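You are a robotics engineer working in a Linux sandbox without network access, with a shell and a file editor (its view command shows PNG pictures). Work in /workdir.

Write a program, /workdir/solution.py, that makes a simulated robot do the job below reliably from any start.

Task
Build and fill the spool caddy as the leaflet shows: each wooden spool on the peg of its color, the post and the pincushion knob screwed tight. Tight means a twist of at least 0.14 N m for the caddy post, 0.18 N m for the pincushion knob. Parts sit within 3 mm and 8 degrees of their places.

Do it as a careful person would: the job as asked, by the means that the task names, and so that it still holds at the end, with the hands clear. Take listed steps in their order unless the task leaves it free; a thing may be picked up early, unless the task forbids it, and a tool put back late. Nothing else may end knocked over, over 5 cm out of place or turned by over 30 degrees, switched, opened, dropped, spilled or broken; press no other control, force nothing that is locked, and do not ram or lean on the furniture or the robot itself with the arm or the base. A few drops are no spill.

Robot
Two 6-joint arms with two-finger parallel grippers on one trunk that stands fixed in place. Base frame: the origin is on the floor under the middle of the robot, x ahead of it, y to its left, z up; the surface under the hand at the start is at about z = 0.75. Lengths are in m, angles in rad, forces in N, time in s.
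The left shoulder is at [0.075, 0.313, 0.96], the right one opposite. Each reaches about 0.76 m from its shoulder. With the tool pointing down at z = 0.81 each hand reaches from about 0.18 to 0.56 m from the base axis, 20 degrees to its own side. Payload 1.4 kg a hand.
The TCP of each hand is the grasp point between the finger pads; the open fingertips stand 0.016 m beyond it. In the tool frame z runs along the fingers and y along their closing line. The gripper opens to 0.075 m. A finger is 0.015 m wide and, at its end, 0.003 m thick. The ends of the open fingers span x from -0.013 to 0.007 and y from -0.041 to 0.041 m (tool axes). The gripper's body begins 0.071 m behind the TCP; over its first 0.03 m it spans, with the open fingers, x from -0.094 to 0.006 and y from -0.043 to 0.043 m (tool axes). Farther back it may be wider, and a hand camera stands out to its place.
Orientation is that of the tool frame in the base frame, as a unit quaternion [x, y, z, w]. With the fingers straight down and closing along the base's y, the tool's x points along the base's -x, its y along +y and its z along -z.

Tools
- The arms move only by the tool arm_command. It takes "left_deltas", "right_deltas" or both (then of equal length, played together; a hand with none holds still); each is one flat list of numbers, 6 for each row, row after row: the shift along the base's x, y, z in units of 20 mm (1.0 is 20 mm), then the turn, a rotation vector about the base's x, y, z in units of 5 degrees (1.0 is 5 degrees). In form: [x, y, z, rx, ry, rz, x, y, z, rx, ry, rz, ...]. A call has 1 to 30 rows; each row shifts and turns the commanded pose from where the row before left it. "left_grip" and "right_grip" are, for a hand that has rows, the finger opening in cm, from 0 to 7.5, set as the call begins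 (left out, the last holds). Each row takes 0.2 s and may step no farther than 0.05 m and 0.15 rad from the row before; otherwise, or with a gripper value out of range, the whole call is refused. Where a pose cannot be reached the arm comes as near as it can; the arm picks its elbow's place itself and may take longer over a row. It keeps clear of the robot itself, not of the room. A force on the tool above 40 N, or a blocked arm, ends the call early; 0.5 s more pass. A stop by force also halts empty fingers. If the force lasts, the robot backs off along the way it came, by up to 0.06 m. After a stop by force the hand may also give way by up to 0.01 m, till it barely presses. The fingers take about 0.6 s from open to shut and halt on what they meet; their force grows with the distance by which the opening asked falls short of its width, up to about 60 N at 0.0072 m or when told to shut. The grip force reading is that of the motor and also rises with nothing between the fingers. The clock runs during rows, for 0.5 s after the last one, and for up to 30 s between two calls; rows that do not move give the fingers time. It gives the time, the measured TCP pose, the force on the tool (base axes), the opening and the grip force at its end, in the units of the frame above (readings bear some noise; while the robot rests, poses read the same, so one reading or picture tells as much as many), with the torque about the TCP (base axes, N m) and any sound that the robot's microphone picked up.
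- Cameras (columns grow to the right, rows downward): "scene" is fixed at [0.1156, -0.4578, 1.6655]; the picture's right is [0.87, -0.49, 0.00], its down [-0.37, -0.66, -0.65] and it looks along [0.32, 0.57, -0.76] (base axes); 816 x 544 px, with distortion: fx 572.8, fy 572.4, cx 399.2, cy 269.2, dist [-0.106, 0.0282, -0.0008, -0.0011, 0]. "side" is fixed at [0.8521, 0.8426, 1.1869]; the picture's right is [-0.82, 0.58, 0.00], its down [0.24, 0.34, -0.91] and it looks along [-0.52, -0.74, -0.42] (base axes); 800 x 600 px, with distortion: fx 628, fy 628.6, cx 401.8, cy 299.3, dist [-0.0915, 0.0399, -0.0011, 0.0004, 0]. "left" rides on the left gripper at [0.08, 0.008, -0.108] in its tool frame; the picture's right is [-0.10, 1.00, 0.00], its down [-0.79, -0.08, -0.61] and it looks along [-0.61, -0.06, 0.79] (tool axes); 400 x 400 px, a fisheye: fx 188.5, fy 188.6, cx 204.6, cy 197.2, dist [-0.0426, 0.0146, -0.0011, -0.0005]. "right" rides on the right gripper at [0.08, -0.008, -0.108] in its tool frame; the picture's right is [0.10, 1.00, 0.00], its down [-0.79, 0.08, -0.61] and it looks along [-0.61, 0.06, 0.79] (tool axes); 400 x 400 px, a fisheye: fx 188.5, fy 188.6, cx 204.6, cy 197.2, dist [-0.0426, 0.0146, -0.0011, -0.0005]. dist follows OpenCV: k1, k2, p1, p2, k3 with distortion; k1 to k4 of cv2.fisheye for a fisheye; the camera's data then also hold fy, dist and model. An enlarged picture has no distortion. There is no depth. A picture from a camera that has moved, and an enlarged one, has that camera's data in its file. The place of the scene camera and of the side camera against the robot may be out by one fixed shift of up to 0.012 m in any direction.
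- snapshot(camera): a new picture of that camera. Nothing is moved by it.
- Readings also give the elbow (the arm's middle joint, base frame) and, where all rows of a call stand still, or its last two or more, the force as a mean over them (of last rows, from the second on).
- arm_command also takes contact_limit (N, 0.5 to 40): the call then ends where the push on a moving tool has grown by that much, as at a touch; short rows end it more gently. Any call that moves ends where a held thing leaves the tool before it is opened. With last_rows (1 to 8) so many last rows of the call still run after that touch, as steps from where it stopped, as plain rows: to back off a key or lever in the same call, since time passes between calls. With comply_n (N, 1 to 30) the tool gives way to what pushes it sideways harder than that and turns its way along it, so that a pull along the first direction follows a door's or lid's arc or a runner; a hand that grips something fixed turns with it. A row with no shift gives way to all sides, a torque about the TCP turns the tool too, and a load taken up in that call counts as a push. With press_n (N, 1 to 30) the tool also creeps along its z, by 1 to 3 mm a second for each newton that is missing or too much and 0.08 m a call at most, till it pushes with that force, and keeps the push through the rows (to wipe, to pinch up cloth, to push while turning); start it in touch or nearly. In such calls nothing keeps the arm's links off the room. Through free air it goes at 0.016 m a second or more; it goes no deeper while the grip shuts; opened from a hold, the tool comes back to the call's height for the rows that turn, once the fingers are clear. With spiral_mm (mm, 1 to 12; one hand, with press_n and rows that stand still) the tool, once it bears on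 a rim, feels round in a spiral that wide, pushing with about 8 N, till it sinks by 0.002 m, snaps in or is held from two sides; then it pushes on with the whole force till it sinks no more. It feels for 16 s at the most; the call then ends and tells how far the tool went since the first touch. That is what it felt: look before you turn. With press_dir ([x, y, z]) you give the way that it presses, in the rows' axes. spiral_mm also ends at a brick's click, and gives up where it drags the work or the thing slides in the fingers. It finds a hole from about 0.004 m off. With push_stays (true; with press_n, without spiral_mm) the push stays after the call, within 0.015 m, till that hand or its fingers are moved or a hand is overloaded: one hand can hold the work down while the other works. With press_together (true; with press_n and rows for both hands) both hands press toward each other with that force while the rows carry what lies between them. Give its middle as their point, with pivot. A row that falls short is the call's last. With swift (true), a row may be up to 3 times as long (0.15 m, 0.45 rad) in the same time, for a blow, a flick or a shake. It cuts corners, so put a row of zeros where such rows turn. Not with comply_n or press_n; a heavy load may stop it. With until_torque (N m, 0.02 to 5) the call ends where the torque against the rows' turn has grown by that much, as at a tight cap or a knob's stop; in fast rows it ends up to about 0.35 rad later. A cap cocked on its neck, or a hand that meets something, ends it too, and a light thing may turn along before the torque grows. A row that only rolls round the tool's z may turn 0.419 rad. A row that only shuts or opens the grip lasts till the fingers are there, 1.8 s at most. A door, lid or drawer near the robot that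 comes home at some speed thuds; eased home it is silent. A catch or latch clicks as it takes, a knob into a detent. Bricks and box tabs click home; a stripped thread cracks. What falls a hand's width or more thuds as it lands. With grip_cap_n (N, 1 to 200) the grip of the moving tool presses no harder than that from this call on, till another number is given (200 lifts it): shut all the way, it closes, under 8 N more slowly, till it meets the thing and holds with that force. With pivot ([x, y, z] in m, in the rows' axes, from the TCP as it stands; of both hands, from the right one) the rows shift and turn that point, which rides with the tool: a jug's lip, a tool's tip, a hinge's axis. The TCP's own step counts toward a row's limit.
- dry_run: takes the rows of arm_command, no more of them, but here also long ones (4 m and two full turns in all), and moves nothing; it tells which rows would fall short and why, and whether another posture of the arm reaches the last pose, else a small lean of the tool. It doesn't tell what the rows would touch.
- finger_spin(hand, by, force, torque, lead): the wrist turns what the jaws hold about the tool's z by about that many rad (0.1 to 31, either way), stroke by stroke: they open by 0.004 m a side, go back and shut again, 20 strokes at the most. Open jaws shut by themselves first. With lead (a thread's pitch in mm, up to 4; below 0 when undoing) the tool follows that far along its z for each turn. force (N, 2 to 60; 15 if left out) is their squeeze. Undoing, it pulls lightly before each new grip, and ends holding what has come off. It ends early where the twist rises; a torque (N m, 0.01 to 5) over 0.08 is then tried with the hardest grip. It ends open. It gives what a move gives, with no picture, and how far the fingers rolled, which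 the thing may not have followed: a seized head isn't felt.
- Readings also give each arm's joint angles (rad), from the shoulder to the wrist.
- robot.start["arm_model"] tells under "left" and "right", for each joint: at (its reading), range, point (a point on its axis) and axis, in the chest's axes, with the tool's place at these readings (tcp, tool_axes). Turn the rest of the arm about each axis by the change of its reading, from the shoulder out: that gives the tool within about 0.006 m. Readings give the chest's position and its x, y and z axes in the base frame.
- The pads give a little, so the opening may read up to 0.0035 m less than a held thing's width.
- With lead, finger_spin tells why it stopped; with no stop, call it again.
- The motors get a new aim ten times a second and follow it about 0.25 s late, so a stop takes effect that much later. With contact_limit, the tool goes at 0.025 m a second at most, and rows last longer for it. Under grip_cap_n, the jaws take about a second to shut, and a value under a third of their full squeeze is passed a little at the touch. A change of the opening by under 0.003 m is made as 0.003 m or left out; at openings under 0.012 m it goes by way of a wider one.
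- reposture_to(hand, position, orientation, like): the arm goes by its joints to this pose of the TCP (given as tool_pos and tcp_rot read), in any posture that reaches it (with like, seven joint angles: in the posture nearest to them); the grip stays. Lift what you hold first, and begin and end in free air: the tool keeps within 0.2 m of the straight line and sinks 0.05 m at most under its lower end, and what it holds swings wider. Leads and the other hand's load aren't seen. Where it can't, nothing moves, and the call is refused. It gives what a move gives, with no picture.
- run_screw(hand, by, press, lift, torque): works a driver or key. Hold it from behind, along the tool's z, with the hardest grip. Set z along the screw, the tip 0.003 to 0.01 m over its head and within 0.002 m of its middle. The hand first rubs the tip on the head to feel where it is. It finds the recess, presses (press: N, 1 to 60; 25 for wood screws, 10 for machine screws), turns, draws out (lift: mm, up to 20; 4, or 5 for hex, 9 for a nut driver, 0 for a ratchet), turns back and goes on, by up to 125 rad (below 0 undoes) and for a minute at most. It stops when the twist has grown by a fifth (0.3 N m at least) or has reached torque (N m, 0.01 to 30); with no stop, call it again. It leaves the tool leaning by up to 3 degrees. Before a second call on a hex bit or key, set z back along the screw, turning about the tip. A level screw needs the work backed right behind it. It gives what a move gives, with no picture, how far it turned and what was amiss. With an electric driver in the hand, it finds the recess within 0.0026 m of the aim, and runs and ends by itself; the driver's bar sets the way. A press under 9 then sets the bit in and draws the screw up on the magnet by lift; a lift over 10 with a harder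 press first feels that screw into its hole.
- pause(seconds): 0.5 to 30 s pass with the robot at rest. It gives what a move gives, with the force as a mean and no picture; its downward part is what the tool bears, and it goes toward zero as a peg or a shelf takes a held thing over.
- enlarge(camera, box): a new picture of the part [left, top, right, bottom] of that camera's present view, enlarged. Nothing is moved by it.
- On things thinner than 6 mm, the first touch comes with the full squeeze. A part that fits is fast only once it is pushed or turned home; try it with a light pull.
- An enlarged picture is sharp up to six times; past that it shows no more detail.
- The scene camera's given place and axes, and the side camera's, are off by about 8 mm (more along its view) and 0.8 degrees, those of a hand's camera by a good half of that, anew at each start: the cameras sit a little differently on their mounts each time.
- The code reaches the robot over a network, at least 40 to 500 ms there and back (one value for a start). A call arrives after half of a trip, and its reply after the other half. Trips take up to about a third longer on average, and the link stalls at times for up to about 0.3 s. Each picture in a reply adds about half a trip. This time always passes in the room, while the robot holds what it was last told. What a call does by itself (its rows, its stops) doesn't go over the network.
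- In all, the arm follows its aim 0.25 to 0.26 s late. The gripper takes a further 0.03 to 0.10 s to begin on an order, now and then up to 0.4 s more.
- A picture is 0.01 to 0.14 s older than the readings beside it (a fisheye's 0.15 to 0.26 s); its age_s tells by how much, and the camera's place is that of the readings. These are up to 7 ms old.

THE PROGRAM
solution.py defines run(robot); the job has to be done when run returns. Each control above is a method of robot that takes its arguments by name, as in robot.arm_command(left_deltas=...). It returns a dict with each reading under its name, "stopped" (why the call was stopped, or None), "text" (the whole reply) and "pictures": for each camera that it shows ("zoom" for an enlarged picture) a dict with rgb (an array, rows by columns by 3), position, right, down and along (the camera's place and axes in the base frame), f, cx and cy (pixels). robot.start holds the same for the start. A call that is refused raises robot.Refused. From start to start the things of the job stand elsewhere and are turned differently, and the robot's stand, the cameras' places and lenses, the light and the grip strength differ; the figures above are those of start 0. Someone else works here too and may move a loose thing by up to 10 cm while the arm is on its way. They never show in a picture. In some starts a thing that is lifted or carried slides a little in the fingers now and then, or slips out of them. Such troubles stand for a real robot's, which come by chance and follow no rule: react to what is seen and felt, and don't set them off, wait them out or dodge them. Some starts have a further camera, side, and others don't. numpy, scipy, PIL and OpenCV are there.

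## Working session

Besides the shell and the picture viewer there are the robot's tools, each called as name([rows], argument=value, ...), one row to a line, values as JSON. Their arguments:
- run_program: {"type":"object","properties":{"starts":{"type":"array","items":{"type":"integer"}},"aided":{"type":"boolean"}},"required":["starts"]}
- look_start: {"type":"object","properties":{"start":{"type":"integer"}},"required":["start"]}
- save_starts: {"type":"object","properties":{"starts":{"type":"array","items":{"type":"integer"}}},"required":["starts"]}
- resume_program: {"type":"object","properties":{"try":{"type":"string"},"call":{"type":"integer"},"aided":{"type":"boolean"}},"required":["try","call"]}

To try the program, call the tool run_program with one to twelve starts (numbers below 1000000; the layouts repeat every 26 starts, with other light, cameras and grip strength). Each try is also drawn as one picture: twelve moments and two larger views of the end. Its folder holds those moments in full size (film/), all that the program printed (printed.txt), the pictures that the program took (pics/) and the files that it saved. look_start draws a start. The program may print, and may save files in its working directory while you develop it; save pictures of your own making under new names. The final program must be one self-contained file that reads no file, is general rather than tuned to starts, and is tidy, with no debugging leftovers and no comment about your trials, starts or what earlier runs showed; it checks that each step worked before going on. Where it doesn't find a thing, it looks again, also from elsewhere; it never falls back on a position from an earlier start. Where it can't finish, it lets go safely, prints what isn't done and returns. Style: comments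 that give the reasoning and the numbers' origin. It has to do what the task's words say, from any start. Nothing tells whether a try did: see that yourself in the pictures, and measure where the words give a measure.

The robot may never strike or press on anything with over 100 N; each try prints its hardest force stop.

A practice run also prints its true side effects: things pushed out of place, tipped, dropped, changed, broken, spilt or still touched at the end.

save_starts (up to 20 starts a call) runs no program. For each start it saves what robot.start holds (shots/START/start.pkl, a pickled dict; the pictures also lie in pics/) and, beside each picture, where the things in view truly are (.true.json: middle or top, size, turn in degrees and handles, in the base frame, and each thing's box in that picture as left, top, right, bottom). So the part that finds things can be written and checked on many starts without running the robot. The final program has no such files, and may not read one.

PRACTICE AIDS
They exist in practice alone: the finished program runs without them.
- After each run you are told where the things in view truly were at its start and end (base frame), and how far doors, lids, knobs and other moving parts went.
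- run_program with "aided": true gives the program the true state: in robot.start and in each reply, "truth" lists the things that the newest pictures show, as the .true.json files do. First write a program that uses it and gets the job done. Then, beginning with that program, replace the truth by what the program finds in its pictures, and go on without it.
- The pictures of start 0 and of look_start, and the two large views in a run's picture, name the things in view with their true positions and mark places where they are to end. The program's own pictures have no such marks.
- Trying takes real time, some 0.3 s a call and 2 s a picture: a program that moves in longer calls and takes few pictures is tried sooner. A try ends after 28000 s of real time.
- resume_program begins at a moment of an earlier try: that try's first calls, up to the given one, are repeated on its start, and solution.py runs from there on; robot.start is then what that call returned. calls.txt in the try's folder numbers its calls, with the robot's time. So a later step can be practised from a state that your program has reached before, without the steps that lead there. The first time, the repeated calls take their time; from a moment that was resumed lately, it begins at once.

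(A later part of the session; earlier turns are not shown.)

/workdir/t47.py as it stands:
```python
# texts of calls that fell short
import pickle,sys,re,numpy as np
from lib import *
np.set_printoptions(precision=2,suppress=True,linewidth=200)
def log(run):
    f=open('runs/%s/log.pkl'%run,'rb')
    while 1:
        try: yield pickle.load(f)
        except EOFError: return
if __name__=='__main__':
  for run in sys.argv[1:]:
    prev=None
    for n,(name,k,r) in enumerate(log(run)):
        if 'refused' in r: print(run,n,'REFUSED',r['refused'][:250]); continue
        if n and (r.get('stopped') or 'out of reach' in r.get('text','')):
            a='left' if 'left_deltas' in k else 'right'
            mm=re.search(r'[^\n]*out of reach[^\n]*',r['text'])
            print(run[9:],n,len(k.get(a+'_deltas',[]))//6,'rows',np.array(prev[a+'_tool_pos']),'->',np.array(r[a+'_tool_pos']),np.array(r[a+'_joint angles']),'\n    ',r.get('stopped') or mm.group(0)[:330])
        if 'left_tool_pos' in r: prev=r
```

```bash
cd /workdir; sed -n 250,310p src/65_lookout.py; cat src/55_world.py; cat rp.py; cat dev/trace.py; cat dev/opt.py
```

```text
                if fit.support > TIER_KIND.support and coloured(view, shape, fit.T, ['beech', 'pink', 'brass'], others):
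                    return world.follow(tier, tier.T @ turn(2, yaw_of(fit.T) - yaw_of(tier.T)))

    def still_seated(self, part):
        """Whether a seated part is still there. From afar its edges may be too faint, so its colour has to do."""
        shape, others, missed = part.kind.shape, self.world.shapes(part), False
        for name in self.rig.cameras:
            if self.in_sight(name, carry(part.T, shape.rims), others) > 0.6:
                view = self.look(name, shape.around(part.T, 0.025))
                T, _ = slide(view, shape, part.T, 0.006, others)
                if coloured(view, shape, T, [part.kind.colour], others):
                    return True
                missed |= len(colour_spots(view, shape, T, others).get(part.kind.colour, ())) > 20
        return not missed

    def in_hand(self, arm, part, held):
        """The pose in the tool frame of a part that should be at held."""
        T, others = arm.tool @ held, self.world.shapes(part)
        if arm.holding and in_front(self.rig.camera(arm.name)[:3, 3], carry(T, part.kind.shape.rims), others).mean() > 0.3:
            return held     # something is in the way, so the fingers' word has to do
        fit = arm.holding and refit_held(self.look(arm.name, part.kind.shape.around(T, 0.012)), part.kind, T, arm.tool, others)
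        if not fit:
            raise Trouble(f'the {part.kind.name} is not to be seen in the hand')
        return inverse(arm.tool) @ fit.T

    def gauge(self, arm, part, seat, held=None):
        """The part's pose measured against its host, and its pose in the hand if it is held; None if it is not there.

        Part and host are seen in the same pictures, so the arm's errors drop out. The hand's camera is
        weak on distance; cameras that look from other sides make up for that.
        """
        world, host, kind = self.world, seat.host, part.kind
        shape = TIER_WITH_STUD if host is world.tier else BASE_WITH_POST if world.post.tight else BASE
        others = world.shapes(part, host, world.post if world.post.tight else None)
        T = part.T if held is None else arm.tool @ held
        points = np.r_[kind.shape.around(T, 0.008), ball(seat.pose[:3, 3] + seat.peg * UP, 0.045), ball(host.T[:3, 3], 0.045)]
        view = self.look(arm.name, points)
        T = part.T if held is None else arm.tool @ held
        correction = register(view, shape, host.T, 0.012, others + [(kind.shape, T)])
        if correction is None:
            raise Trouble(f'the {host.kind.name} is not where it was')
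        tool, around = correction @ arm.tool, others + [(shape, host.T)]
        fit = refit(view, kind, part.T, 4 * MM, around, HAND_SHADE) if held is None else refit_held(view, kind, tool @ held, tool, around)
        if not fit:
            return None, None
        sights = [(view, kind.shape)]
        for name in self.rig.cameras_from(arm)[1:]:
            if self.in_sight(name, carry(fit.T, kind.shape.rims), others) > 0.3 and self.in_sight(name, carry(host.T, shape.rims)) > 0.3:
                view = self.look(name, np.r_[points, host.kind.shape.around(host.T, 0.0)])
                if register(view, shape, host.T, 0.008, others + [(kind.shape, fit.T)]) is not None:
                    sights.append((view, kind.shape))
        T = Fit(sights, fit.T, doubt(0.003, 0.06), around, reaches=(4, 3, 2, 2)).T
        relative = inverse(host.T) @ T
        world.follow(host, inverse(correction) @ host.T)
        return host.T @ relative, inverse(tool) @ T


# ---------------------------------------------------------------------------------------------
# What is known about the table and the things on it.
# ---------------------------------------------------------------------------------------------

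@dataclass(eq=False)
class Seat:
    """Where a part belongs on its host: the pose there, and how far up the peg reaches from that."""
    host: 'Thing'
    T: np.ndarray
    peg: float
    leeway: float = 0.0     # how far outward of it whole moves aim, so as not to brush what stands inward

    @property
    def pose(self):
        return self.host.T @ self.T

    @property
    def aside(self):
        return self.leeway * unit((self.pose - self.host.T)[:3, 3] * [1, 1, 0])


@dataclass(eq=False)
class Thing:
    kind: Kind
    seats: list = ()            # the seats that it may take
    T: np.ndarray = None        # None while it is not known where it is
    seat: Seat = None           # the seat that it has taken
    thread: float = 0.0         # how high a threaded part rests until it is screwed down
    press: float = 0.0          # the push (N) under which it is tightened
    tight: bool = False
    sunk: float = 0.0           # how much lower than at T it showed to a hand close by

    @property
    def middle(self):
        return self.kind.shape.middle(self.T)

    @property
    def done(self):
        return self.seat is not None and (self.tight or not self.thread)


def distances(points, solid):
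    """Signed distances to a cylinder (pose, (radius, half height)) or a box (pose, three half sides)."""
    T, half = solid
    local = np.abs((points - T[:3, 3]) @ T[:3, :3])
    if len(half) == 2:
        local = np.stack([np.hypot(local[..., 0], local[..., 1]), local[..., 2]], -1)
    return length(np.maximum(local - half, 0)) + np.minimum((local - half).max(-1), 0)


def gaps(poses, balls, solids, within):
    """For each pose of a body made of balls, its gap to each solid; within for those that are farther."""
    clusters = balls.reshape(-1, 8, 4)
    middles = clusters[..., :3].mean(1)
    reach = (length(clusters[..., :3] - middles[:, None]) + clusters[..., 3]).max(1)
    middles = carry(poses, middles)
    found = np.full((len(poses), len(solids)), within)
    for k, solid in enumerate(solids):
        i, j = np.nonzero(distances(middles, solid) - reach < within)
        if len(i):
            np.minimum.at(found[:, k], i, (distances(carry(poses[i], clusters[j, :, :3]), solid) - clusters[j, :, 3]).min(1))
    return found


def clearances(arm, tools, balls, solids, within):
    """The same for an arm at these tool poses: its forearm, its wrist, and the balls that ride with the tool."""
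    forearm, wrist = arm.askew @ np.array(links(arm.posture(tools), arm.mount)[2:4])
    return np.min([gaps(*body, solids, within) for body in ((forearm, FOREARM_BALLS), (wrist, WRIST_BALLS), (tools, balls))], 0)


def solids_of(kind, T):
    return [(T @ shift(x, y, (low + high) / 2), (r, (high - low) / 2)) for x, y, r, low, high in np.array(kind.bulk) * MM]


def balls_of(kind, T):
    """A part as rings of balls, in the frame that T is given in."""
    bulk = np.array(kind.bulk) * MM
    piece, level, around = grid(np.arange(len(bulk)), [0, 0.5, 1], np.arange(8) * np.pi / 4)
    x, y, r, low, high = bulk[piece].T
    return np.c_[carry(T, np.c_[x + 0.9 * r * np.cos(around), y + 0.9 * r * np.sin(around), low + level * (high - low)]), 0.1 * r]


class World:
    def __init__(self):
        self.base = base = Thing(BASE_KIND)
        # The base slips on the table at about 0.2 N m, and 0.055 N m later for each newton on it. Turned
        # until it slips under these pushes, either thread gets about 0.35 N m, twice what is asked.
        self.post = Thing(POST_KIND, [Seat(base, shift(z=0.02), 0.0138)], thread=0.003, press=3.0)
        self.tier = tier = Thing(TIER_KIND, [Seat(base, shift(z=0.0997), 0.0299)])
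        self.knob = Thing(KNOB_KIND, [Seat(tier, shift(z=0.0177), 0.0122)], thread=0.006, press=2.0)
        spools = [Thing(SPOOL_KINDS[colour], [Seat(base, shift(*PEGS[colour] * MM, 0.0201), 0.0293)])
                  for colour in ('green', 'yellow', 'orange', 'red', 'white', 'purple', 'blue')]
        # A bobbin on its pin is 6 mm from the knob, and a whole move may stray by as much.
        pins = [Seat(tier, shift(*pin * MM, 0.0068), 0.014, leeway=0.005) for pin in PINS]
        # What each of the leaflet's steps adds to the base.
        self.stages = [[self.post], spools[:4], spools[4:], [tier], [self.knob],
                       [Thing(BOBBIN_KIND, pins[:3]) for _ in range(3)], [Thing(THIMBLE_KIND, pins[3:])]]
        self.parts = sum(self.stages, [])
        self.boards, self.leaflet = [], None

    def things(self, *without):
        return [thing for thing in (self.base, *self.parts) if thing.T is not None and thing not in without]

    def shapes(self, *without):
        return [(thing.kind.shape, thing.T) for thing in self.things(*without)]

    def missing(self, kind):
        """A part of this kind whose place is not known, or None."""
        return next((part for part in self.parts if part.kind is kind and part.T is None), None)

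    def loose(self, near, radius):
        """The parts not yet seated that are within radius of near, nearest first."""
        parts = sorted((part for part in self.parts if part.T is not None and not part.seat), key=lambda part: length(part.middle - near))
        return [part for part in parts if length(part.middle - near) < radius]

    def in_line(self, kind, point, eye):
        """Whether a known part of this kind lies on the line of sight to point, and so is what shows there."""
        return any(length(np.cross(thing.middle - eye, unit(point - eye))) < 1.5 * kind.shape.radius
                   for thing in self.things() if thing.kind is kind)

    def built(self, host):
        """The shape of the base or the tier with all that is seated on it."""
        return Shape(*[body for part in self.riding(host) for body in part.kind.shape.moved(*(inverse(host.T) @ part.T)[:3, 3] / MM)])

    def free_seats(self, part):
        return [seat for seat in part.seats if not any(other.seat is seat for other in self.parts)]

    def ready_for(self, part):
        """Whether what the part rests on is in place."""
        below = self.post if part is self.tier else part.seats[0].host
        return below is self.base or below.done

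    def riding(self, host):
        """The host and all that is seated on it."""
        return [host] + [rider for part in self.parts if part.seat and part.seat.host is host for rider in self.riding(part)]

    def follow(self, host, T):
        """Takes in that the base or the tier is now at T; the tier turns on its own, but shifts with the base."""
        move, spin = pose(position=(T - host.T)[:3, 3] * [1, 1, 0]), about(host.T[:3, 3], turn(2, yaw_of(T) - yaw_of(host.T)))
        for thing in self.riding(self.base):
            thing.T = move @ (spin if thing in self.riding(host) else np.eye(4)) @ thing.T

    def ground(self, points):
        """Height of the table, board or base under these points."""
        heights = np.full(points.shape[:-1], TABLE)
        for board, half in self.boards:
            heights[np.abs((points - board[:3, 3]) @ board[:3, :2]).max(-1) < half] = TABLE + BOARD_HEIGHT
        heights[length((points - self.base.T[:3, 3])[..., :2]) < 0.084] = TABLE + 0.02
        return heights

    def solids(self, *without):
        """All that a hand has to miss. Tops count 1 mm low, since a fingertip may graze them."""
        solids = [(shift(z=TABLE - 0.501), (2.0, 2.0, 0.5)),
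                  (shift(z=TABLE), (0.15, 0.5, 0.24)),      # the beam that the arms stand on
                  (shift(y=1.2), (2.0, 0.5, 2.0)), (shift(y=-1.2), (2.0, 0.5, 2.0))]        # furniture beside the table
        solids += [(shift(0.06, y, TABLE), (0.15, 0.105)) for y in (-0.3, 0.3)]        # the robot keeps its hands this far from its shoulders
        for board, half in self.boards:
            solids.append((board, (half, half, BOARD_HEIGHT - MM)))
            # The pins are too small to be told from afar, so all four sides are taken to have them.
            solids += [(board @ turn(2, side * np.pi / 2) @ pin, (0.003, 0.006)) for side in range(4) for pin in BOARD_PINS if half > 0.1]
        if self.leaflet is not None:
            solids.append((self.leaflet @ SHEET @ shift(z=-0.01), SHEET_HALF + [0.002, 0.002, 0.011]))
            solids.append((self.leaflet @ SHEET @ shift(z=-0.1), (0.15, 0.16, 0.1)))        # its props
        return solids + [solid for thing in self.things(*without) for solid in solids_of(thing.kind, thing.T)]

    def settled(self, kind, T, eye):
        """A part's measured pose, put right by what is known: it stands straight and on the ground."""
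        shape, axis = kind.shape, T[:3, 2] * (-1 if kind.either_end and T[2, 2] < 0 else 1)
        tilt, middle = np.arccos(np.clip(axis[2], -1, 1)), shape.middle(T)
        T = shape.placed(middle, yaw_of(T)) if tilt < 7 * DEG else shape.placed(middle, heading_of(axis), tilt)
        rims, (distance, height) = carry(T, shape.rims), (length(eye - middle), (eye - middle)[2])
        # One picture tells the distance to about 1 % from close by and 4 % from a metre off, and a camera's
        # height is known to 1.5 mm. Each gives way in its measure.
        unsure = (0.006 + 0.03 * distance) * height
        share = unsure ** 2 / (unsure ** 2 + (1.5 * MM) ** 2)
        for ground, deeper in (self.ground(rims), 0.0), (self.ground(middle), 0.015):
            above = (rims[:, 2] - ground).min()
            if max(above, -above - deeper) < 3 * MM + 0.04 * height:
                along = lowered(pose(position=middle), eye, above)[:3, 3] - middle
                return pose(position=share * along - (1 - share) * above * UP) @ T
        return T
# offline replay of a run with its own solution.py (or the present one): from rp import *; S,R=start('018_start4')
import sys,glob,types,builtins,numpy as np,cv2
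from replay import *
from mont import mont
def start(run,own=True,until=None):
    path='runs/'+run
    S=types.ModuleType('S'); sys.modules['S']=S
    exec(compile(open(path+'/solution.py' if own else 'solution.py').read(),'solution.py','exec'),S.__dict__)
    return S,Replay(path,until)
def go(S,R,quiet=True):
    if quiet: S.say=lambda *a:None
    try: S.run(R)
    except Ended as e: print(e)
    return S._N.get('job')
def resume(run,state,own=True,until=None):
    """S, R, job at a saved state"""
    import re
    S,R=start(run,own,until)
    R.n=1+int(re.search(r'STATE %s after call (\d+)'%state,open('runs/%s/say.txt'%run).read()).group(1))
    for name,k,r in R.log[:R.n]:
        for t in r.get('truth',[]): R.truth[t['name'] + (str(t['centre']) if 'bobbin' in t['name'] else '')]=t
    S._REPLAY[:]=[R]
    return S,R,S.load_state(R,'runs/%s/state_%s.pkl'%(run,state))
MAX_SETBACKS, RESUME, ONLY_SURVEY, MAX_CLOCK = 12, None, False, 3000
_U6 = np.repeat([1000, 1 / DEG], 3)
_N = {'setbacks': 0}
class Enough(BaseException): pass
def print(*a):
    say('PRINT', *a); builtins.print(*a)
    if str(a[0]).startswith('Setback'):
        _N['setbacks'] += 1
        if _N['setbacks'] >= MAX_SETBACKS: raise Enough()
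def check_clock():
    if _OUT and _OUT[1].clock > MAX_CLOCK: raise Enough()
def after(cls, name):
    def deco(f):
        old = getattr(cls, name) if cls else globals()[name]
        def new(*a, **k):
            t = time.process_time(); r = old(*a, **k); _N['cpu'] = time.process_time() - t; f(r, *a, **k); check_clock(); return r
        setattr(cls, name, new) if cls else globals().__setitem__(name, new)
    return deco
def short(part): return part.kind.name.replace(' spool', '').split()[-1]
def where(part): return 'none' if part.T is None else '%s t%.0f' % ((part.middle * 1000).round().astype(int), tilt_of(part.T) / DEG)
def vs_truth(look, part):
    truth = look.rig.robot.truth
    if 'caddy base' not in truth or part.T is None: return ''
    word = {'upper tier': 'tier', 'caddy post': 'post'}.get(part.kind.name, part.kind.name.split()[0])
    cands = [t for t in truth.values() if word in t['name'].split()]
    if not cands: return '?'
    b = truth['caddy base']; B = shift(*b['centre'][:2], TABLE) @ turn(2, b['yaw'] * DEG)
    p = carry(shift(*(B - look.world.base.T)[:3, 3]), part.middle[None])[0]
    t = min(cands, key=lambda t: length(p - t['centre']))
    return 'err %s t%d' % (((p - t['centre']) * 1000).round().astype(int), t['tilt'])
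@after(Lookout, 'overview')
def _(r, s):
    w = s.world; rel = inverse(w.base.T) @ w.leaflet
    say('overview base', w.base.T[:2, 3] * 1000, yaw_of(w.base.T) / DEG, 'true', [s.rig.robot.truth.get('caddy base', {}).get(k) for k in ('centre', 'yaw')], 'leaflet', w.leaflet[:2, 3] * 1000, yaw_of(w.leaflet) / DEG,
        'boards', [(b[:2, 3] * 1000).round().tolist() + [round(yaw_of(b) / DEG), h] for b, h in w.boards], 'true', [(t['centre'][:2], t['yaw']) for t in s.rig.robot.truth.values() if 'board' in t['name']])
@after(None, 'calibrate')
def _(r, arms, sightings, base):
    for arm, own in zip(arms, sightings):
        e = np.array([between(arm.true(q) @ arm.camera @ seen, r) * _U6 for q, seen, w in own])
        say('calib', arm.name, len(own), 'rms', np.sqrt((e ** 2).mean(0)), 'offset', arm.offset * 1000)
@after(Lookout, 'search')
def _(r, s, names=None, thorough=False):
    say('search', names, thorough, 'cpu', _N['cpu'], '; '.join('%s %s' % (short(p), vs_truth(s, p) or where(p)) for p in s.world.parts if not p.seat))
@after(Lookout, 'confirm')
def _(r, s, part, names):
    if not r: say('  GONE', short(part), where(part))
@after(Planner, 'next_step')
def _(r, s, part, limit):
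    if not r: return say('plan', short(part), where(part), 'NONE')
    t = r.grasp.tool
    say('plan', short(part), where(part), r.grasp.arm.name, 'cost', float(r.cost), 'spin %.0f' % (r.spin / DEG) if r.spin else 'seat' if r.seat else 'stage %s t%.0f' % (r.goal[:2, 3], tilt_of(r.goal) / DEG),
        'pitch %.0f open %.0f' % (np.arctan2(-t[2, 0], -t[2, 2]) / DEG, r.grasp.opening * 1000), 'q', r.grasp.arm.solve(t), 'cpu', _N['cpu'])
@after(Planner, 'adjusted')
def _(r, s, part, grasp, before):
    say('  hover', 'gone' if part.T is None else (part.middle - part.kind.shape.middle(before)) * 1000, where(part), 'ok' if r else 'REPLAN', 'sunk %.1f' % (part.sunk * 1000))
@after(Job, 'descend')
def _(r, s, arm, tool): say('  down err', between(tool, arm.tool)[:3] * 1000, 'F', arm.force)
@after(Lookout, 'in_hand')
def _(r, s, arm, part, held): say('  held', (r - held)[:3, 3] * 1000, 'swing %.1f' % (length((r - held)[:3, 2]) / DEG), 'open %.1f/%.1f' % (arm.opening * 1000, arm.grip * 1000), 'sup', _N.get('sup'))
@after(None, 'refit_held')
def _(r, *a): _N['sup'] = r and float(r.support)
@after(None, 'register')
def _(r, *a): _N['reg'] = _N.get('reg', '') + ('+' if r is not None else '-')
@after(Lookout, 'gauge')
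def _(r, s, arm, part, seat, held=None):
    reg = _N.pop('reg', '')
    if r[0] is None: return say('  gauge NONE', reg)
    m = -misplacement(part, r[0], seat.pose) * _U6; R = turn(2, -heading_of(-arm.tool[:3, 0] + arm.tool[:3, 2]))[:3, :3]
    say('  gauge' if held is not None else '  inspect', R @ m[:3], 'lean', R @ m[3:], reg, 'sup', _N['sup'] if held is not None else '', 'dheld', (r[1] - held)[:3, 3] * 1000 if held is not None else '')
@after(Rig, 'jog')
def _(r, s, arm, change, rows=1, free=False):
    _N.setdefault('jogs', []).append((''.join(str(j + 1) for j in np.nonzero(change)[0]), arm.tool.copy()))
@after(Rig, 'wiggle')
def _(r, s, arm, point, force):
    _N['jogs'][-1] = ('W', arm.tool.copy())
@after(Job, 'let_go')
def _(r, s, grasp):
    if [j for j in _N.pop('jogs', []) if j[0] == 'W']: say('  wiggled down')
@after(Job, 'enter')
def _(r, s, grasp, top): say('  enter', 'OK' if r else 'BLOCKED', _jogs(grasp, top))
def _jogs(grasp, top):
    sl = grasp.arm.slant(grasp.foot); out = []
    for name, tool in _N.pop('jogs', []):
        off = (tool @ grasp.held - top)[:3, 3]; out.append('%s:%.1f@%.0f' % (name, length((off - off[2] * sl)[:2]) * 1000, off[2] * 1000))
    return ' '.join(out)
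@after(Job, 'aim')
def _(r, s, grasp, top, above=0): say('  aim', _jogs(grasp, top), 'b', grasp.arm.bias[1:3] * 1000, 's', grasp.arm.stiction[1:3] * 1000)
@after(Job, 'stroke')
def _(r, s, grasp, angle, press=0.0):
    tr = s.rig.robot.truth
    say('  stroke %.0f' % (angle / DEG), press, 'caddy %.1f' % (r / DEG), 'off', (s.world.base.T - grasp.tool @ PAD)[:2, 3] * 1000, 'drift', (s.world.base.T[:2, 3] - s.anchor[:2]) * 1000, [tr[k]['yaw'] for k in ('caddy base', 'caddy post', 'upper caddy tier', 'pincushion knob') if k in tr])
@after(Job, 'persist')
def _(r, s, task, *a, **k):
    if r and a and isinstance(a[0], Thing): save_state(s.rig.robot, str(s.world.parts.index(a[0])), s)
    if r and task.__name__ == 'new' or task.__name__ == 'survey':
        save_state(s.rig.robot, 'survey', s)
        if ONLY_SURVEY: raise Enough()
@logged
def run(robot):
    try:
        if robot.start['clock'] > 1:
            job = load_state(robot, RESUME); Lookout.survey = lambda s: None
        else: job = Job(robot)
        _N['job'] = job
        job.run()
    except Enough: say('ENOUGH')
@after(Lookout, 'locate_tier')
def _(r, s):
    tr = s.rig.robot.truth
    say('  tier yaw rel %.1f' % (wrap(yaw_of(s.world.tier.T) - yaw_of(s.world.base.T), np.pi / 2) / DEG), [tr[k]['yaw'] for k in ('caddy base', 'upper caddy tier') if k in tr], 'abs %.1f' % (yaw_of(s.world.tier.T) / DEG))
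@after(Lookout, 'still_seated')
def _(r, s, part):
    if not r: say('  NOT SEATED', short(part))
MAX_SETBACKS, MAX_CLOCK = 9, 2900
_init = Rig.__init__
def _rig_init(s, robot):
    _init(s, robot)
    if int(round(robot.start['left_tool_pos'][0] * 1e4)) % 2 and 'side' in s.fixed:
        del s.fixed['side']; s.cameras.remove('side'); say('NO SIDE CAMERA')
Rig.__init__ = _rig_init
```

```bash
cd /workdir; cat t75.py; echo ------; cat t76.py; echo -----; ./sy 033 84 470 560 220
```

```text
# residual reading - (command - lead) after lead-in arrivals
from t47 import *
np.set_printoptions(precision=0,suppress=True,linewidth=200)
U=np.repeat([0.02,5*DEG],3); out=[]
mount={'left':np.array([0.06,0.3,0.96]),'right':np.array([0.06,-0.3,0.96])}
for run in sys.argv[1:]:
    told={}; q={}
    for n,(name,k,r) in enumerate(log(run)):
        if 'refused' in r: continue
        if 'left_tool_pos' in r:
            for a in mount: q[a]=joints_for(pose(Rotation.from_quat(r[a+'_tcp_rot']).as_matrix(),r[a+'_tool_pos']),mount[a])
        if name=='reposture_to': told[k['hand']]=pose(Rotation.from_quat(k['orientation']).as_matrix(),k['position'])
        if name=='arm_command':
            a='left' if 'left_deltas' in k else 'right'
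            rows=np.array(k[a+'_deltas']).reshape(-1,6)*U; Ts=[]
            for row in rows: told[a]=nudged(told[a],row); Ts.append(told[a])
            qs=joints_for(np.array(Ts),mount[a])
            if len(rows)>6 and np.abs(rows[-2:]).max()<2e-4 and np.abs((qs[-3]-qs[-4])+LEAD_IN/3).max()<0.002:
                res=q[a]-(qs[-1]-lead(qs[-1],-np.sign(LEAD_IN)))
                out.append((run,a,n,q[a],res))
pickle.dump(out,open('arr.pkl','wb'))
------
import pickle,sys
from lib import *
np.set_printoptions(precision=0,suppress=True,linewidth=220)
A=pickle.load(open('arr.pkl','rb')); m=np.zeros(3)
for run in sorted({x[0] for x in A}):
    if run[:3]!=sys.argv[1]: continue
    for arm in 'left','right':
        rows=[]
        for r,a,n,q,res in A:
            if r==run and a==arm:
                T,T0=links(q,m)[-1],links(q-res,m)[-1]; d=between(T0,T); rows.append((n,*(T[:3,:3].T@d[3:]*1e3),*(d[:3]*1e3)))
        rows=np.array(rows)
        print(run[9:],arm[0],' | '.join('%d: %s'%(c[:,0].mean(),' '.join('%.0f'%v for v in np.median(c[:,1:4],0))) for c in np.array_split(rows,7) if len(c)),' pos',np.median(rows[-8:,4:],0))
-----
[501 744] search None True blue err [-15 1 9] t0; tier err [1 -2 0] t0; knob err [1 -2 0] t0; bobbin err [1 -2 0] t0; bobbin err [-3 0 0] t0; bobbin err [1 -1 0] t0; thimble err [1 -2 -1] t0
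[501 744] plan blue [683 347 779] t0 left cost 0.61 seat pitch 48 open 44 q [0.08 1.06 -0.39 0.08 -0.06 0.05]
[504 774] hover [2.35 11.31 0.] [686 359 779] t0 ok sunk 0.0
[505 781] down err [7.39 1.13 11.7] F [0.2 1.3 4.6]
[505 781] PRINT Setback: the hand does not get down to the blue spool.
[515 788] plan blue [684 347 779] t0 left cost 1.81 seat pitch 52 open 44 q [0.2 1.24 -0.77 0.44 -0.67 0.66]
[517 804] GONE blue [684 347 779] t0
[555 804] search None False blue none; tier err [1 -2 0] t0; knob err [1 -2 0] t0; bobbin err [1 -2 0] t0; bobbin err [-3 0 0] t0; bobbin err [1 -1 0] t0; thimble err [1 -2 -1] t0
[555 804] hover gone none REPLAN sunk 0.0
```

```bash
cd /workdir; cat src/20_shapes.py | sed -n 1,207p; cat pics.py; cat replay.py
```

```text
# ---------------------------------------------------------------------------------------------
# The kit. Every piece is made of turned bodies. Their profiles (radius and height in mm, from
# the foot up) were measured in enlarged pictures and are good to about 0.1 mm.
# ---------------------------------------------------------------------------------------------

class Shape:
    """Turned bodies with parallel axes: (x, y, [(radius, height, finish of the face up to there)])."""

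    def __init__(self, *bodies):
        self.bodies, faces, rings, finish = bodies, [], [], []
        for x, y, profile in bodies:
            first = len(faces)
            for a, b in zip(profile, profile[1:]):
                faces.append((x, y, a[0], a[1], b[0], b[1]))
                finish.append(b[2])
            last = len(faces) - 1
            rings += [(x, y, p[0], p[1], max(first + i - 1, first), min(first + i, last))
                      for i, p in enumerate(profile) if p[0] > 0]
        self.faces = np.array(faces) * MM
        self.rings, self.ring_faces = np.array(rings)[:, :4] * MM, np.array(rings)[:, 4:].astype(int)
        run = self.faces[:, 4:] - self.faces[:, 2:4]
        self.widths, self.normals = length(run), unit(run)[:, ::-1] * [1, -1]
        a, b = self.ring_faces.T
        self.finish = finish = np.array(finish)
        # A ring that is no outline shows well where the finish changes, faintly at a crease.
        creased = (self.normals[a] * self.normals[b]).sum(1) < 0.5
        self.ring_shows = np.where((finish[a] != finish[b]) | (a == b), 1.0, 0.3 * creased)
        self.height = self.rings[:, 3].max()
        self.radius = (length(self.rings[:, :2]) + self.rings[:, 2]).max()
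        self.span = np.hypot(self.radius, self.height / 2)
        c, s = np.cos(np.arange(16) * np.pi / 8), np.sin(np.arange(16) * np.pi / 8)
        self.rims = np.vstack([np.c_[x + r * c, y + r * s, z + 0 * c] for x, y, r, z in self.rings])

    def middle(self, T):
        return T[..., :3, 3] + T[..., :3, 2] * self.height / 2

    def placed(self, middle, heading=0.0, tilt=0.0):
        """The pose that has its middle there and its axis leaning by tilt toward heading."""
        return pose(position=middle) @ turn(2, heading) @ turn(1, tilt) @ shift(z=-self.height / 2)

    def around(self, T, margin):
        """Points that span the shape and a margin."""
        return ball(self.middle(T), self.span + margin)

    def moved(self, dx, dy, dz):
        """Its bodies, shifted (mm), to be built into another shape."""
        return [(x + dx, y + dy, [(r, z + dz, *finish) for r, z, *finish in profile]) for x, y, profile in self.bodies]

    def cast(self, eye, rays):
        """For each ray eye + t * ray: t and the face of its first hit (inf and -1 for a miss)."""
        x, y, r0, z0, r1, z1 = self.faces.T
        ex, ey = eye[0] - x, eye[1] - y
        dx, dy, dz = rays.T[..., None]
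        flat = z1 == z0
        slope = (r1 - r0) / np.where(flat, 1, z1 - z0)
        r = r0 + slope * (eye[2] - z0)
        a, b = dx * dx + dy * dy - (slope * dz) ** 2, ex * dx + ey * dy - r * slope * dz
        with np.errstate(all='ignore'):
            t = (z0 - eye[2]) / dz
            off = np.hypot(ex + t * dx, ey + t * dy)
            hit = np.where(flat & (t > 0) & ((off - r0) * (off - r1) <= 0), t, np.inf)
            root = np.sqrt(b * b - a * (ex * ex + ey * ey - r * r))
            for t in ((-b - root) / a, (-b + root) / a):
                z = eye[2] + t * dz
                hit = np.where(~flat & (t > 0) & (t < hit) & ((z - z0) * (z - z1) <= 0), t, hit)
        t = hit.min(1)
        return t, np.where(np.isfinite(t), hit.argmin(1), -1)

    def edges(self, eye, spacing):
        """Points, tangents and weights of the edges that show from eye."""
        def spread(counts):
            owner = np.repeat(np.arange(len(counts)), counts)
            return owner, (np.arange(len(owner)) - (np.cumsum(counts) - counts)[owner] + 0.5) / counts[owner]

        ring, part = spread(np.clip(2 * np.pi * self.rings[:, 2] / spacing, 10, 160).astype(int))
        x, y, r, z = self.rings[ring].T
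        c, s = np.cos(2 * np.pi * part), np.sin(2 * np.pi * part)
        points, tangents = np.c_[x + r * c, y + r * s, z], np.c_[-s, c, 0 * c]
        sight = eye - points
        sight = np.c_[sight[:, 0] * c + sight[:, 1] * s, sight[:, 2]]
        front = (self.normals[self.ring_faces[ring]] * sight[:, None]).sum(2) > 0
        weights = np.where(front[:, 0] != front[:, 1], 1.0, front[:, 0] * self.ring_shows[ring])

        # The two straight outlines of each cone or cylinder face.
        counts = np.maximum(1, np.round(self.widths / spacing)).astype(int) * (self.normals[:, 0] > 0.05)
        face, part = spread(counts)
        x, y, r0, z0, r1, z1 = self.faces[face].T
        graze = (r0 - self.normals[face, 1] / self.normals[face, 0] * (eye[2] - z0)) / np.hypot(eye[0] - x, eye[1] - y)
        for side in (-1, 1):
            angle = np.arctan2(eye[1] - y, eye[0] - x) + side * np.arccos(np.clip(graze, -1, 1))
            c, s, r = np.cos(angle), np.sin(angle), r0 + part * (r1 - r0)
            points = np.r_[points, np.c_[x + r * c, y + r * s, z0 + part * (z1 - z0)]]
            tangents = np.r_[tangents, unit(np.c_[(r1 - r0) * c, (r1 - r0) * s, z1 - z0])]
            weights = np.r_[weights, np.minimum(1, self.widths[face] / spacing) * (np.abs(graze) < 1)]
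        points, tangents, weights = points[weights > 0], tangents[weights > 0], weights[weights > 0]
        open_ = (1 - self.cast(eye, points - eye)[0]) * length(points - eye) < 0.6 * MM
        return points[open_], tangents[open_], weights[open_]


# The leaflet's view from above: red in front, then these against the clock.
PEG_COLOURS = ('red', 'orange', 'yellow', 'green', 'blue', 'purple', 'white')
PEGS = {colour: 66.0 * np.array([np.sin(2 * np.pi * i / 7), -np.cos(2 * np.pi * i / 7)])
        for i, colour in enumerate(PEG_COLOURS)}
PINS = [39.0 * np.array([np.cos(angle), np.sin(angle)]) for angle in np.array([45, 135, 225, -45]) * DEG]

BASE = Shape(
    (0, 0, [(0, -1), (83, -1, 'walnut'), (87.4, 3.4, 'walnut'), (87.75, 13.4, 'walnut'), (83.95, 20, 'walnut'),
            (0, 20, 'walnut')]),
    (0, 0, [(2.5, 20), (2.5, 32.8, 'steel'), (1.9, 33.8, 'steel'), (0, 33.8, 'steel')]),
    *[(*PEGS[colour], [(16.47, 20.1), (2.93, 20.1, colour), (2.93, 48.4, 'beech'), (2.45, 49.4, 'beech'),
                       (0, 49.4, 'beech')]) for colour in PEG_COLOURS])
POST = Shape((0, 0, [(0, 14), (3.2, 14, 'hole'), (3.2, 0, 'hole'), (14.92, 0, 'walnut'), (14.92, 14.85, 'walnut'),
                     (9, 20.1, 'walnut'), (11.97, 26.7, 'walnut'), (11.97, 57.5, 'walnut'), (9.1, 65.65, 'walnut'),
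                     (13.92, 73.6, 'walnut'), (13.92, 79.7, 'walnut'), (2.95, 79.7, 'walnut'), (2.95, 108.4, 'steel'),
                     (2.1, 109.6, 'steel'), (0, 109.6, 'steel')]))
TIER = Shape(
    (0, 0, [(3.27, 0), (52.9, 0, 'walnut'), (52.9, 6.4, 'walnut'), (52.5, 6.8, 'walnut'), (13.33, 6.8, 'walnut'),
            (13.33, 17.7, 'walnut'), (3.27, 17.7, 'walnut'), (3.27, 0, 'hole')]),
    *[(*pin, [(2.7, 6.8), (2.7, 19.2, 'beech'), (1.7, 20.8, 'beech'), (0, 20.8, 'beech')]) for pin in PINS])
KNOB = Shape((0, 0, [(0, 12), (3.2, 12, 'hole'), (3.2, 0, 'hole'), (15.8, 0, 'walnut'), (15.8, 13, 'walnut'),
                     (22.95, 17.7, 'walnut'), (22.95, 27.7, 'walnut'), (21.7, 31.7, 'cushion'), (19.75, 35.8, 'cushion'),
                     (14.4, 40.6, 'cushion'), (7.3, 43.8, 'cushion'), (0, 44.7, 'cushion')]))
THIMBLE = Shape((0, 0, [(0, 19), (6.3, 17, 'brass'), (8.4, 0, 'brass'), (9.55, 0, 'brass'), (9.55, 1.95, 'brass'),
                        (8.88, 3.3, 'brass'), (7.14, 17.6, 'brass'), (5, 20.85, 'brass'), (0, 20.85, 'brass')]))
BOBBIN = Shape((0, 0, [(3.1, 0), (10.29, 0, 'steel'), (10.29, 1.05, 'steel'), (9.39, 1.05, 'steel'), (9.39, 10.5, 'pink'),
                       (10.29, 10.5, 'steel'), (10.29, 11.55, 'steel'), (3.1, 11.55, 'steel'), (3.1, 0, 'hole')]))

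# What a held part is lined up with, once the post is in the base and the tier on the post.
BASE_WITH_POST = Shape(*BASE.bodies, *POST.moved(0, 0, 20))
TIER_WITH_STUD = Shape(*TIER.bodies, *POST.moved(0, 0, -79.7))


def spool_shape(colour):
    return Shape((0, 0, [(3.5, 0), (4.8, 0, 'beech'), (12.42, 0, colour), (14.5, 0, 'beech'), (14.86, 0.35, 'beech'),
                         (14.86, 2.3, 'beech'), (12.3, 5.1, 'beech'), (14.04, 5.1, colour), (14.04, 35.1, colour),
                         (12.3, 35.1, colour), (14.86, 37.9, 'beech'), (14.86, 39.85, 'beech'), (14.5, 40.2, 'beech'),
                         (12.42, 40.2, 'beech'), (4.8, 40.2, colour), (3.5, 40.2, 'beech'), (3.5, 0, 'hole')]))


@dataclass(eq=False)
class Kind:
    name: str
    shape: Shape
    colour: str                 # the finish by which it is spotted
    bulk: list                  # cylinders that hold it: (x, y, radius, from, to), in mm
    grips: list = ()            # where the pads may take it: (height, width) in mm, and the planner's cost for that
    girth: float = 0.0          # what the open fingers have to pass, in mm
    either_end: bool = False    # it is the same upside down
    support: float = 0.5        # share of its edges that a true sighting shows at least


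# Grip heights keep the fingertips, which reach 8 mm below the pads' middle, off what the part stands on;
# the high, costly ones are for a hand that has to lie flat. Walnut on walnut and steel on the grey
# table show few edges, hence the lower shares.
BASE_KIND = Kind('caddy base', BASE, 'walnut', [(0, 0, 88, 0, 19), (0, 0, 2.5, 20, 34)]
                 + [(*peg, 3, 20, 49.4) for peg in PEGS.values()])
POST_KIND = Kind('caddy post', POST, 'walnut', [(0, 0, 15, 0, 18), (0, 0, 12, 18, 70), (0, 0, 14, 70, 80), (0, 0, 3, 80, 110)],
                 [(48, 24, 0), (35, 24, 0.15), (76, 27.8, 0.3)], 30)
TIER_KIND = Kind('upper tier', TIER, 'walnut', [(0, 0, 53, 0, 5.8), (0, 0, 13.3, 6.8, 17.7)]
                 + [(*pin, 2.7, 6.8, 20.8) for pin in PINS], [(16.3, 26.7, 0)], 26.7, support=0.45)
KNOB_KIND = Kind('pincushion knob', KNOB, 'cushion', [(0, 0, 16, 0, 15), (0, 0, 23, 15, 33), (0, 0, 18, 33, 44)],
                 [(24, 45.9, 0), (28, 45.9, 0.8)], 46, support=0.35)
BOBBIN_KIND = Kind('bobbin', BOBBIN, 'pink', [(0, 0, 10.3, 0, 11.6)], [(9.5, 20.6, 0), (12, 20.6, 0.8)], 20.6, True, 0.4)
THIMBLE_KIND = Kind('thimble', THIMBLE, 'brass', [(0, 0, 9.5, 0, 4), (0, 0, 8.5, 4, 20.9)],
                    [(12, 16.2, 0), (10, 16.8, 0.15), (16, 15.2, 0.8)], 19)
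SPOOL_KINDS = {colour: Kind(f'{colour} spool', spool_shape(colour), colour, [(0, 0, 14.9, 0, 40.2)],
                            [(27, 29.2, 0), (20, 28.6, 0.15), (34, 29.7, 0.3)], 29.7, True) for colour in PEG_COLOURS}


class Outline:
    """Straight edges, as lines through lists of corners."""

    def __init__(self, *outlines):
        self.outlines = outlines

    def edges(self, eye, spacing):
        points, tangents = [], []
        for outline in self.outlines:
            for a, b in zip(outline, outline[1:]):
                count = int(np.clip(length(b - a) / spacing, 3, 14))
                points.append(a + np.linspace(0.15, 0.85, count)[:, None] * (b - a))
                tangents.append(np.tile(unit(b - a), (count, 1)))
        points = np.vstack(points)
        return points, np.vstack(tangents), np.ones(len(points))


SQUARE = np.array([(1, 1, 0), (1, -1, 0), (-1, -1, 0), (-1, 1, 0), (1, 1, 0)])

# The two square boards that parts come on. The larger one has three short pins along one side.
BOARD_HALVES, BOARD_HEIGHT = (0.095, 0.105), 0.009
BOARD_PINS = shift(np.array([-0.071, -0.021, 0.029]), -0.059, BOARD_HEIGHT)

# The leaflet: an A3 sheet that leans back on a stand.
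SHEET = shift(z=0.0045) @ turn(1, -60 * DEG) @ shift(x=0.15)      # its middle, from that of its foot
SHEET_HALF = np.array([0.15, 0.21, 0.0])
SHEET_CORNERS = SQUARE * SHEET_HALF
LEAFLET = Outline(carry(SHEET, SHEET_CORNERS))

# A finger's outline as the hand's own camera sees it, in the tool frame (mm, y from the pad):
# along the straight edge to the tip, and back along the flared edge.
FINGER = np.array([(6.7, 19.4, -40.9), (6.0, 7.82, -12.4), (5.9, 3.02, 14.1), (6.0, 2.04, 15.1),
                   (4.57, 0.25, 16.05), (-8.94, -0.07, 12.15), (-34.7, 0.8, -20.9)]) * MM


def both_fingers(points, opening):
    return [(points + [0, opening / 2, 0]) * [1, side, 1] for side in (-1, 1)]
# montage of logged pictures: pics.py run call call ...
import sys,cv2,numpy as np
from replay import *
from mont import mont
import glob
L=load('runs/'+sys.argv[1]); ims=[]
for a in sys.argv[2:]:
    for n in (range(int(a.split('-')[0]),int(a.split('-')[1])+1) if '-' in a else [int(a)]):
        if n<len(L) and L[n][0]=='enlarge':
            im=np.ascontiguousarray(unpack(L[n][2])['pictures']['zoom']['rgb'][...,::-1]); cv2.putText(im,'%d %s'%(n,L[n][1]['camera']),(3,22),0,0.8,(0,255,255),2); ims.append(im)
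mont(ims,'v/pics.png',min(len(ims),4),min(400,1400//min(len(ims),4)))
import pickle, cv2, numpy as np
def load(path):
    out=[]
    with open(path+'/log.pkl','rb') as f:
        while True:
            try: out.append(pickle.load(f))
            except Exception: break
    return out
def unpack(r):
    r=dict(r); r['pictures']={c:{**p,'rgb':cv2.imdecode(p['rgb'],1)} for c,p in r.get('pictures',{}).items()}; return r
class Ended(BaseException): pass
class Replay:
    offline=True
    class Refused(Exception): pass
    def __init__(s,path,until=None):
        s.log=load(path); s.start=unpack(s.log[0][2]); s.n=1; s.until=until or len(s.log); s.truth={t['name'] + (str(t['centre']) if 'bobbin' in t['name'] else ''):t for t in s.start.get('truth',[])}; s.clock=0
    def __getattr__(s,name):
        if name.startswith('__'): raise AttributeError(name)
        def f(**k):
            if s.n>=s.until: raise Ended('end of log at %d'%s.n)
            n,kk,r=s.log[s.n]
            if n!=name: raise Ended('call %d: log has %s, program calls %s'%(s.n,n,name))
            s.n+=1
            if 'refused' in r: raise s.Refused(r['refused'])
            for t in r.get('truth',[]): s.truth[t['name'] + (str(t['centre']) if 'bobbin' in t['name'] else '')]=t
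            s.clock=r.get('clock',s.clock)
            return unpack(r)
        return f
```

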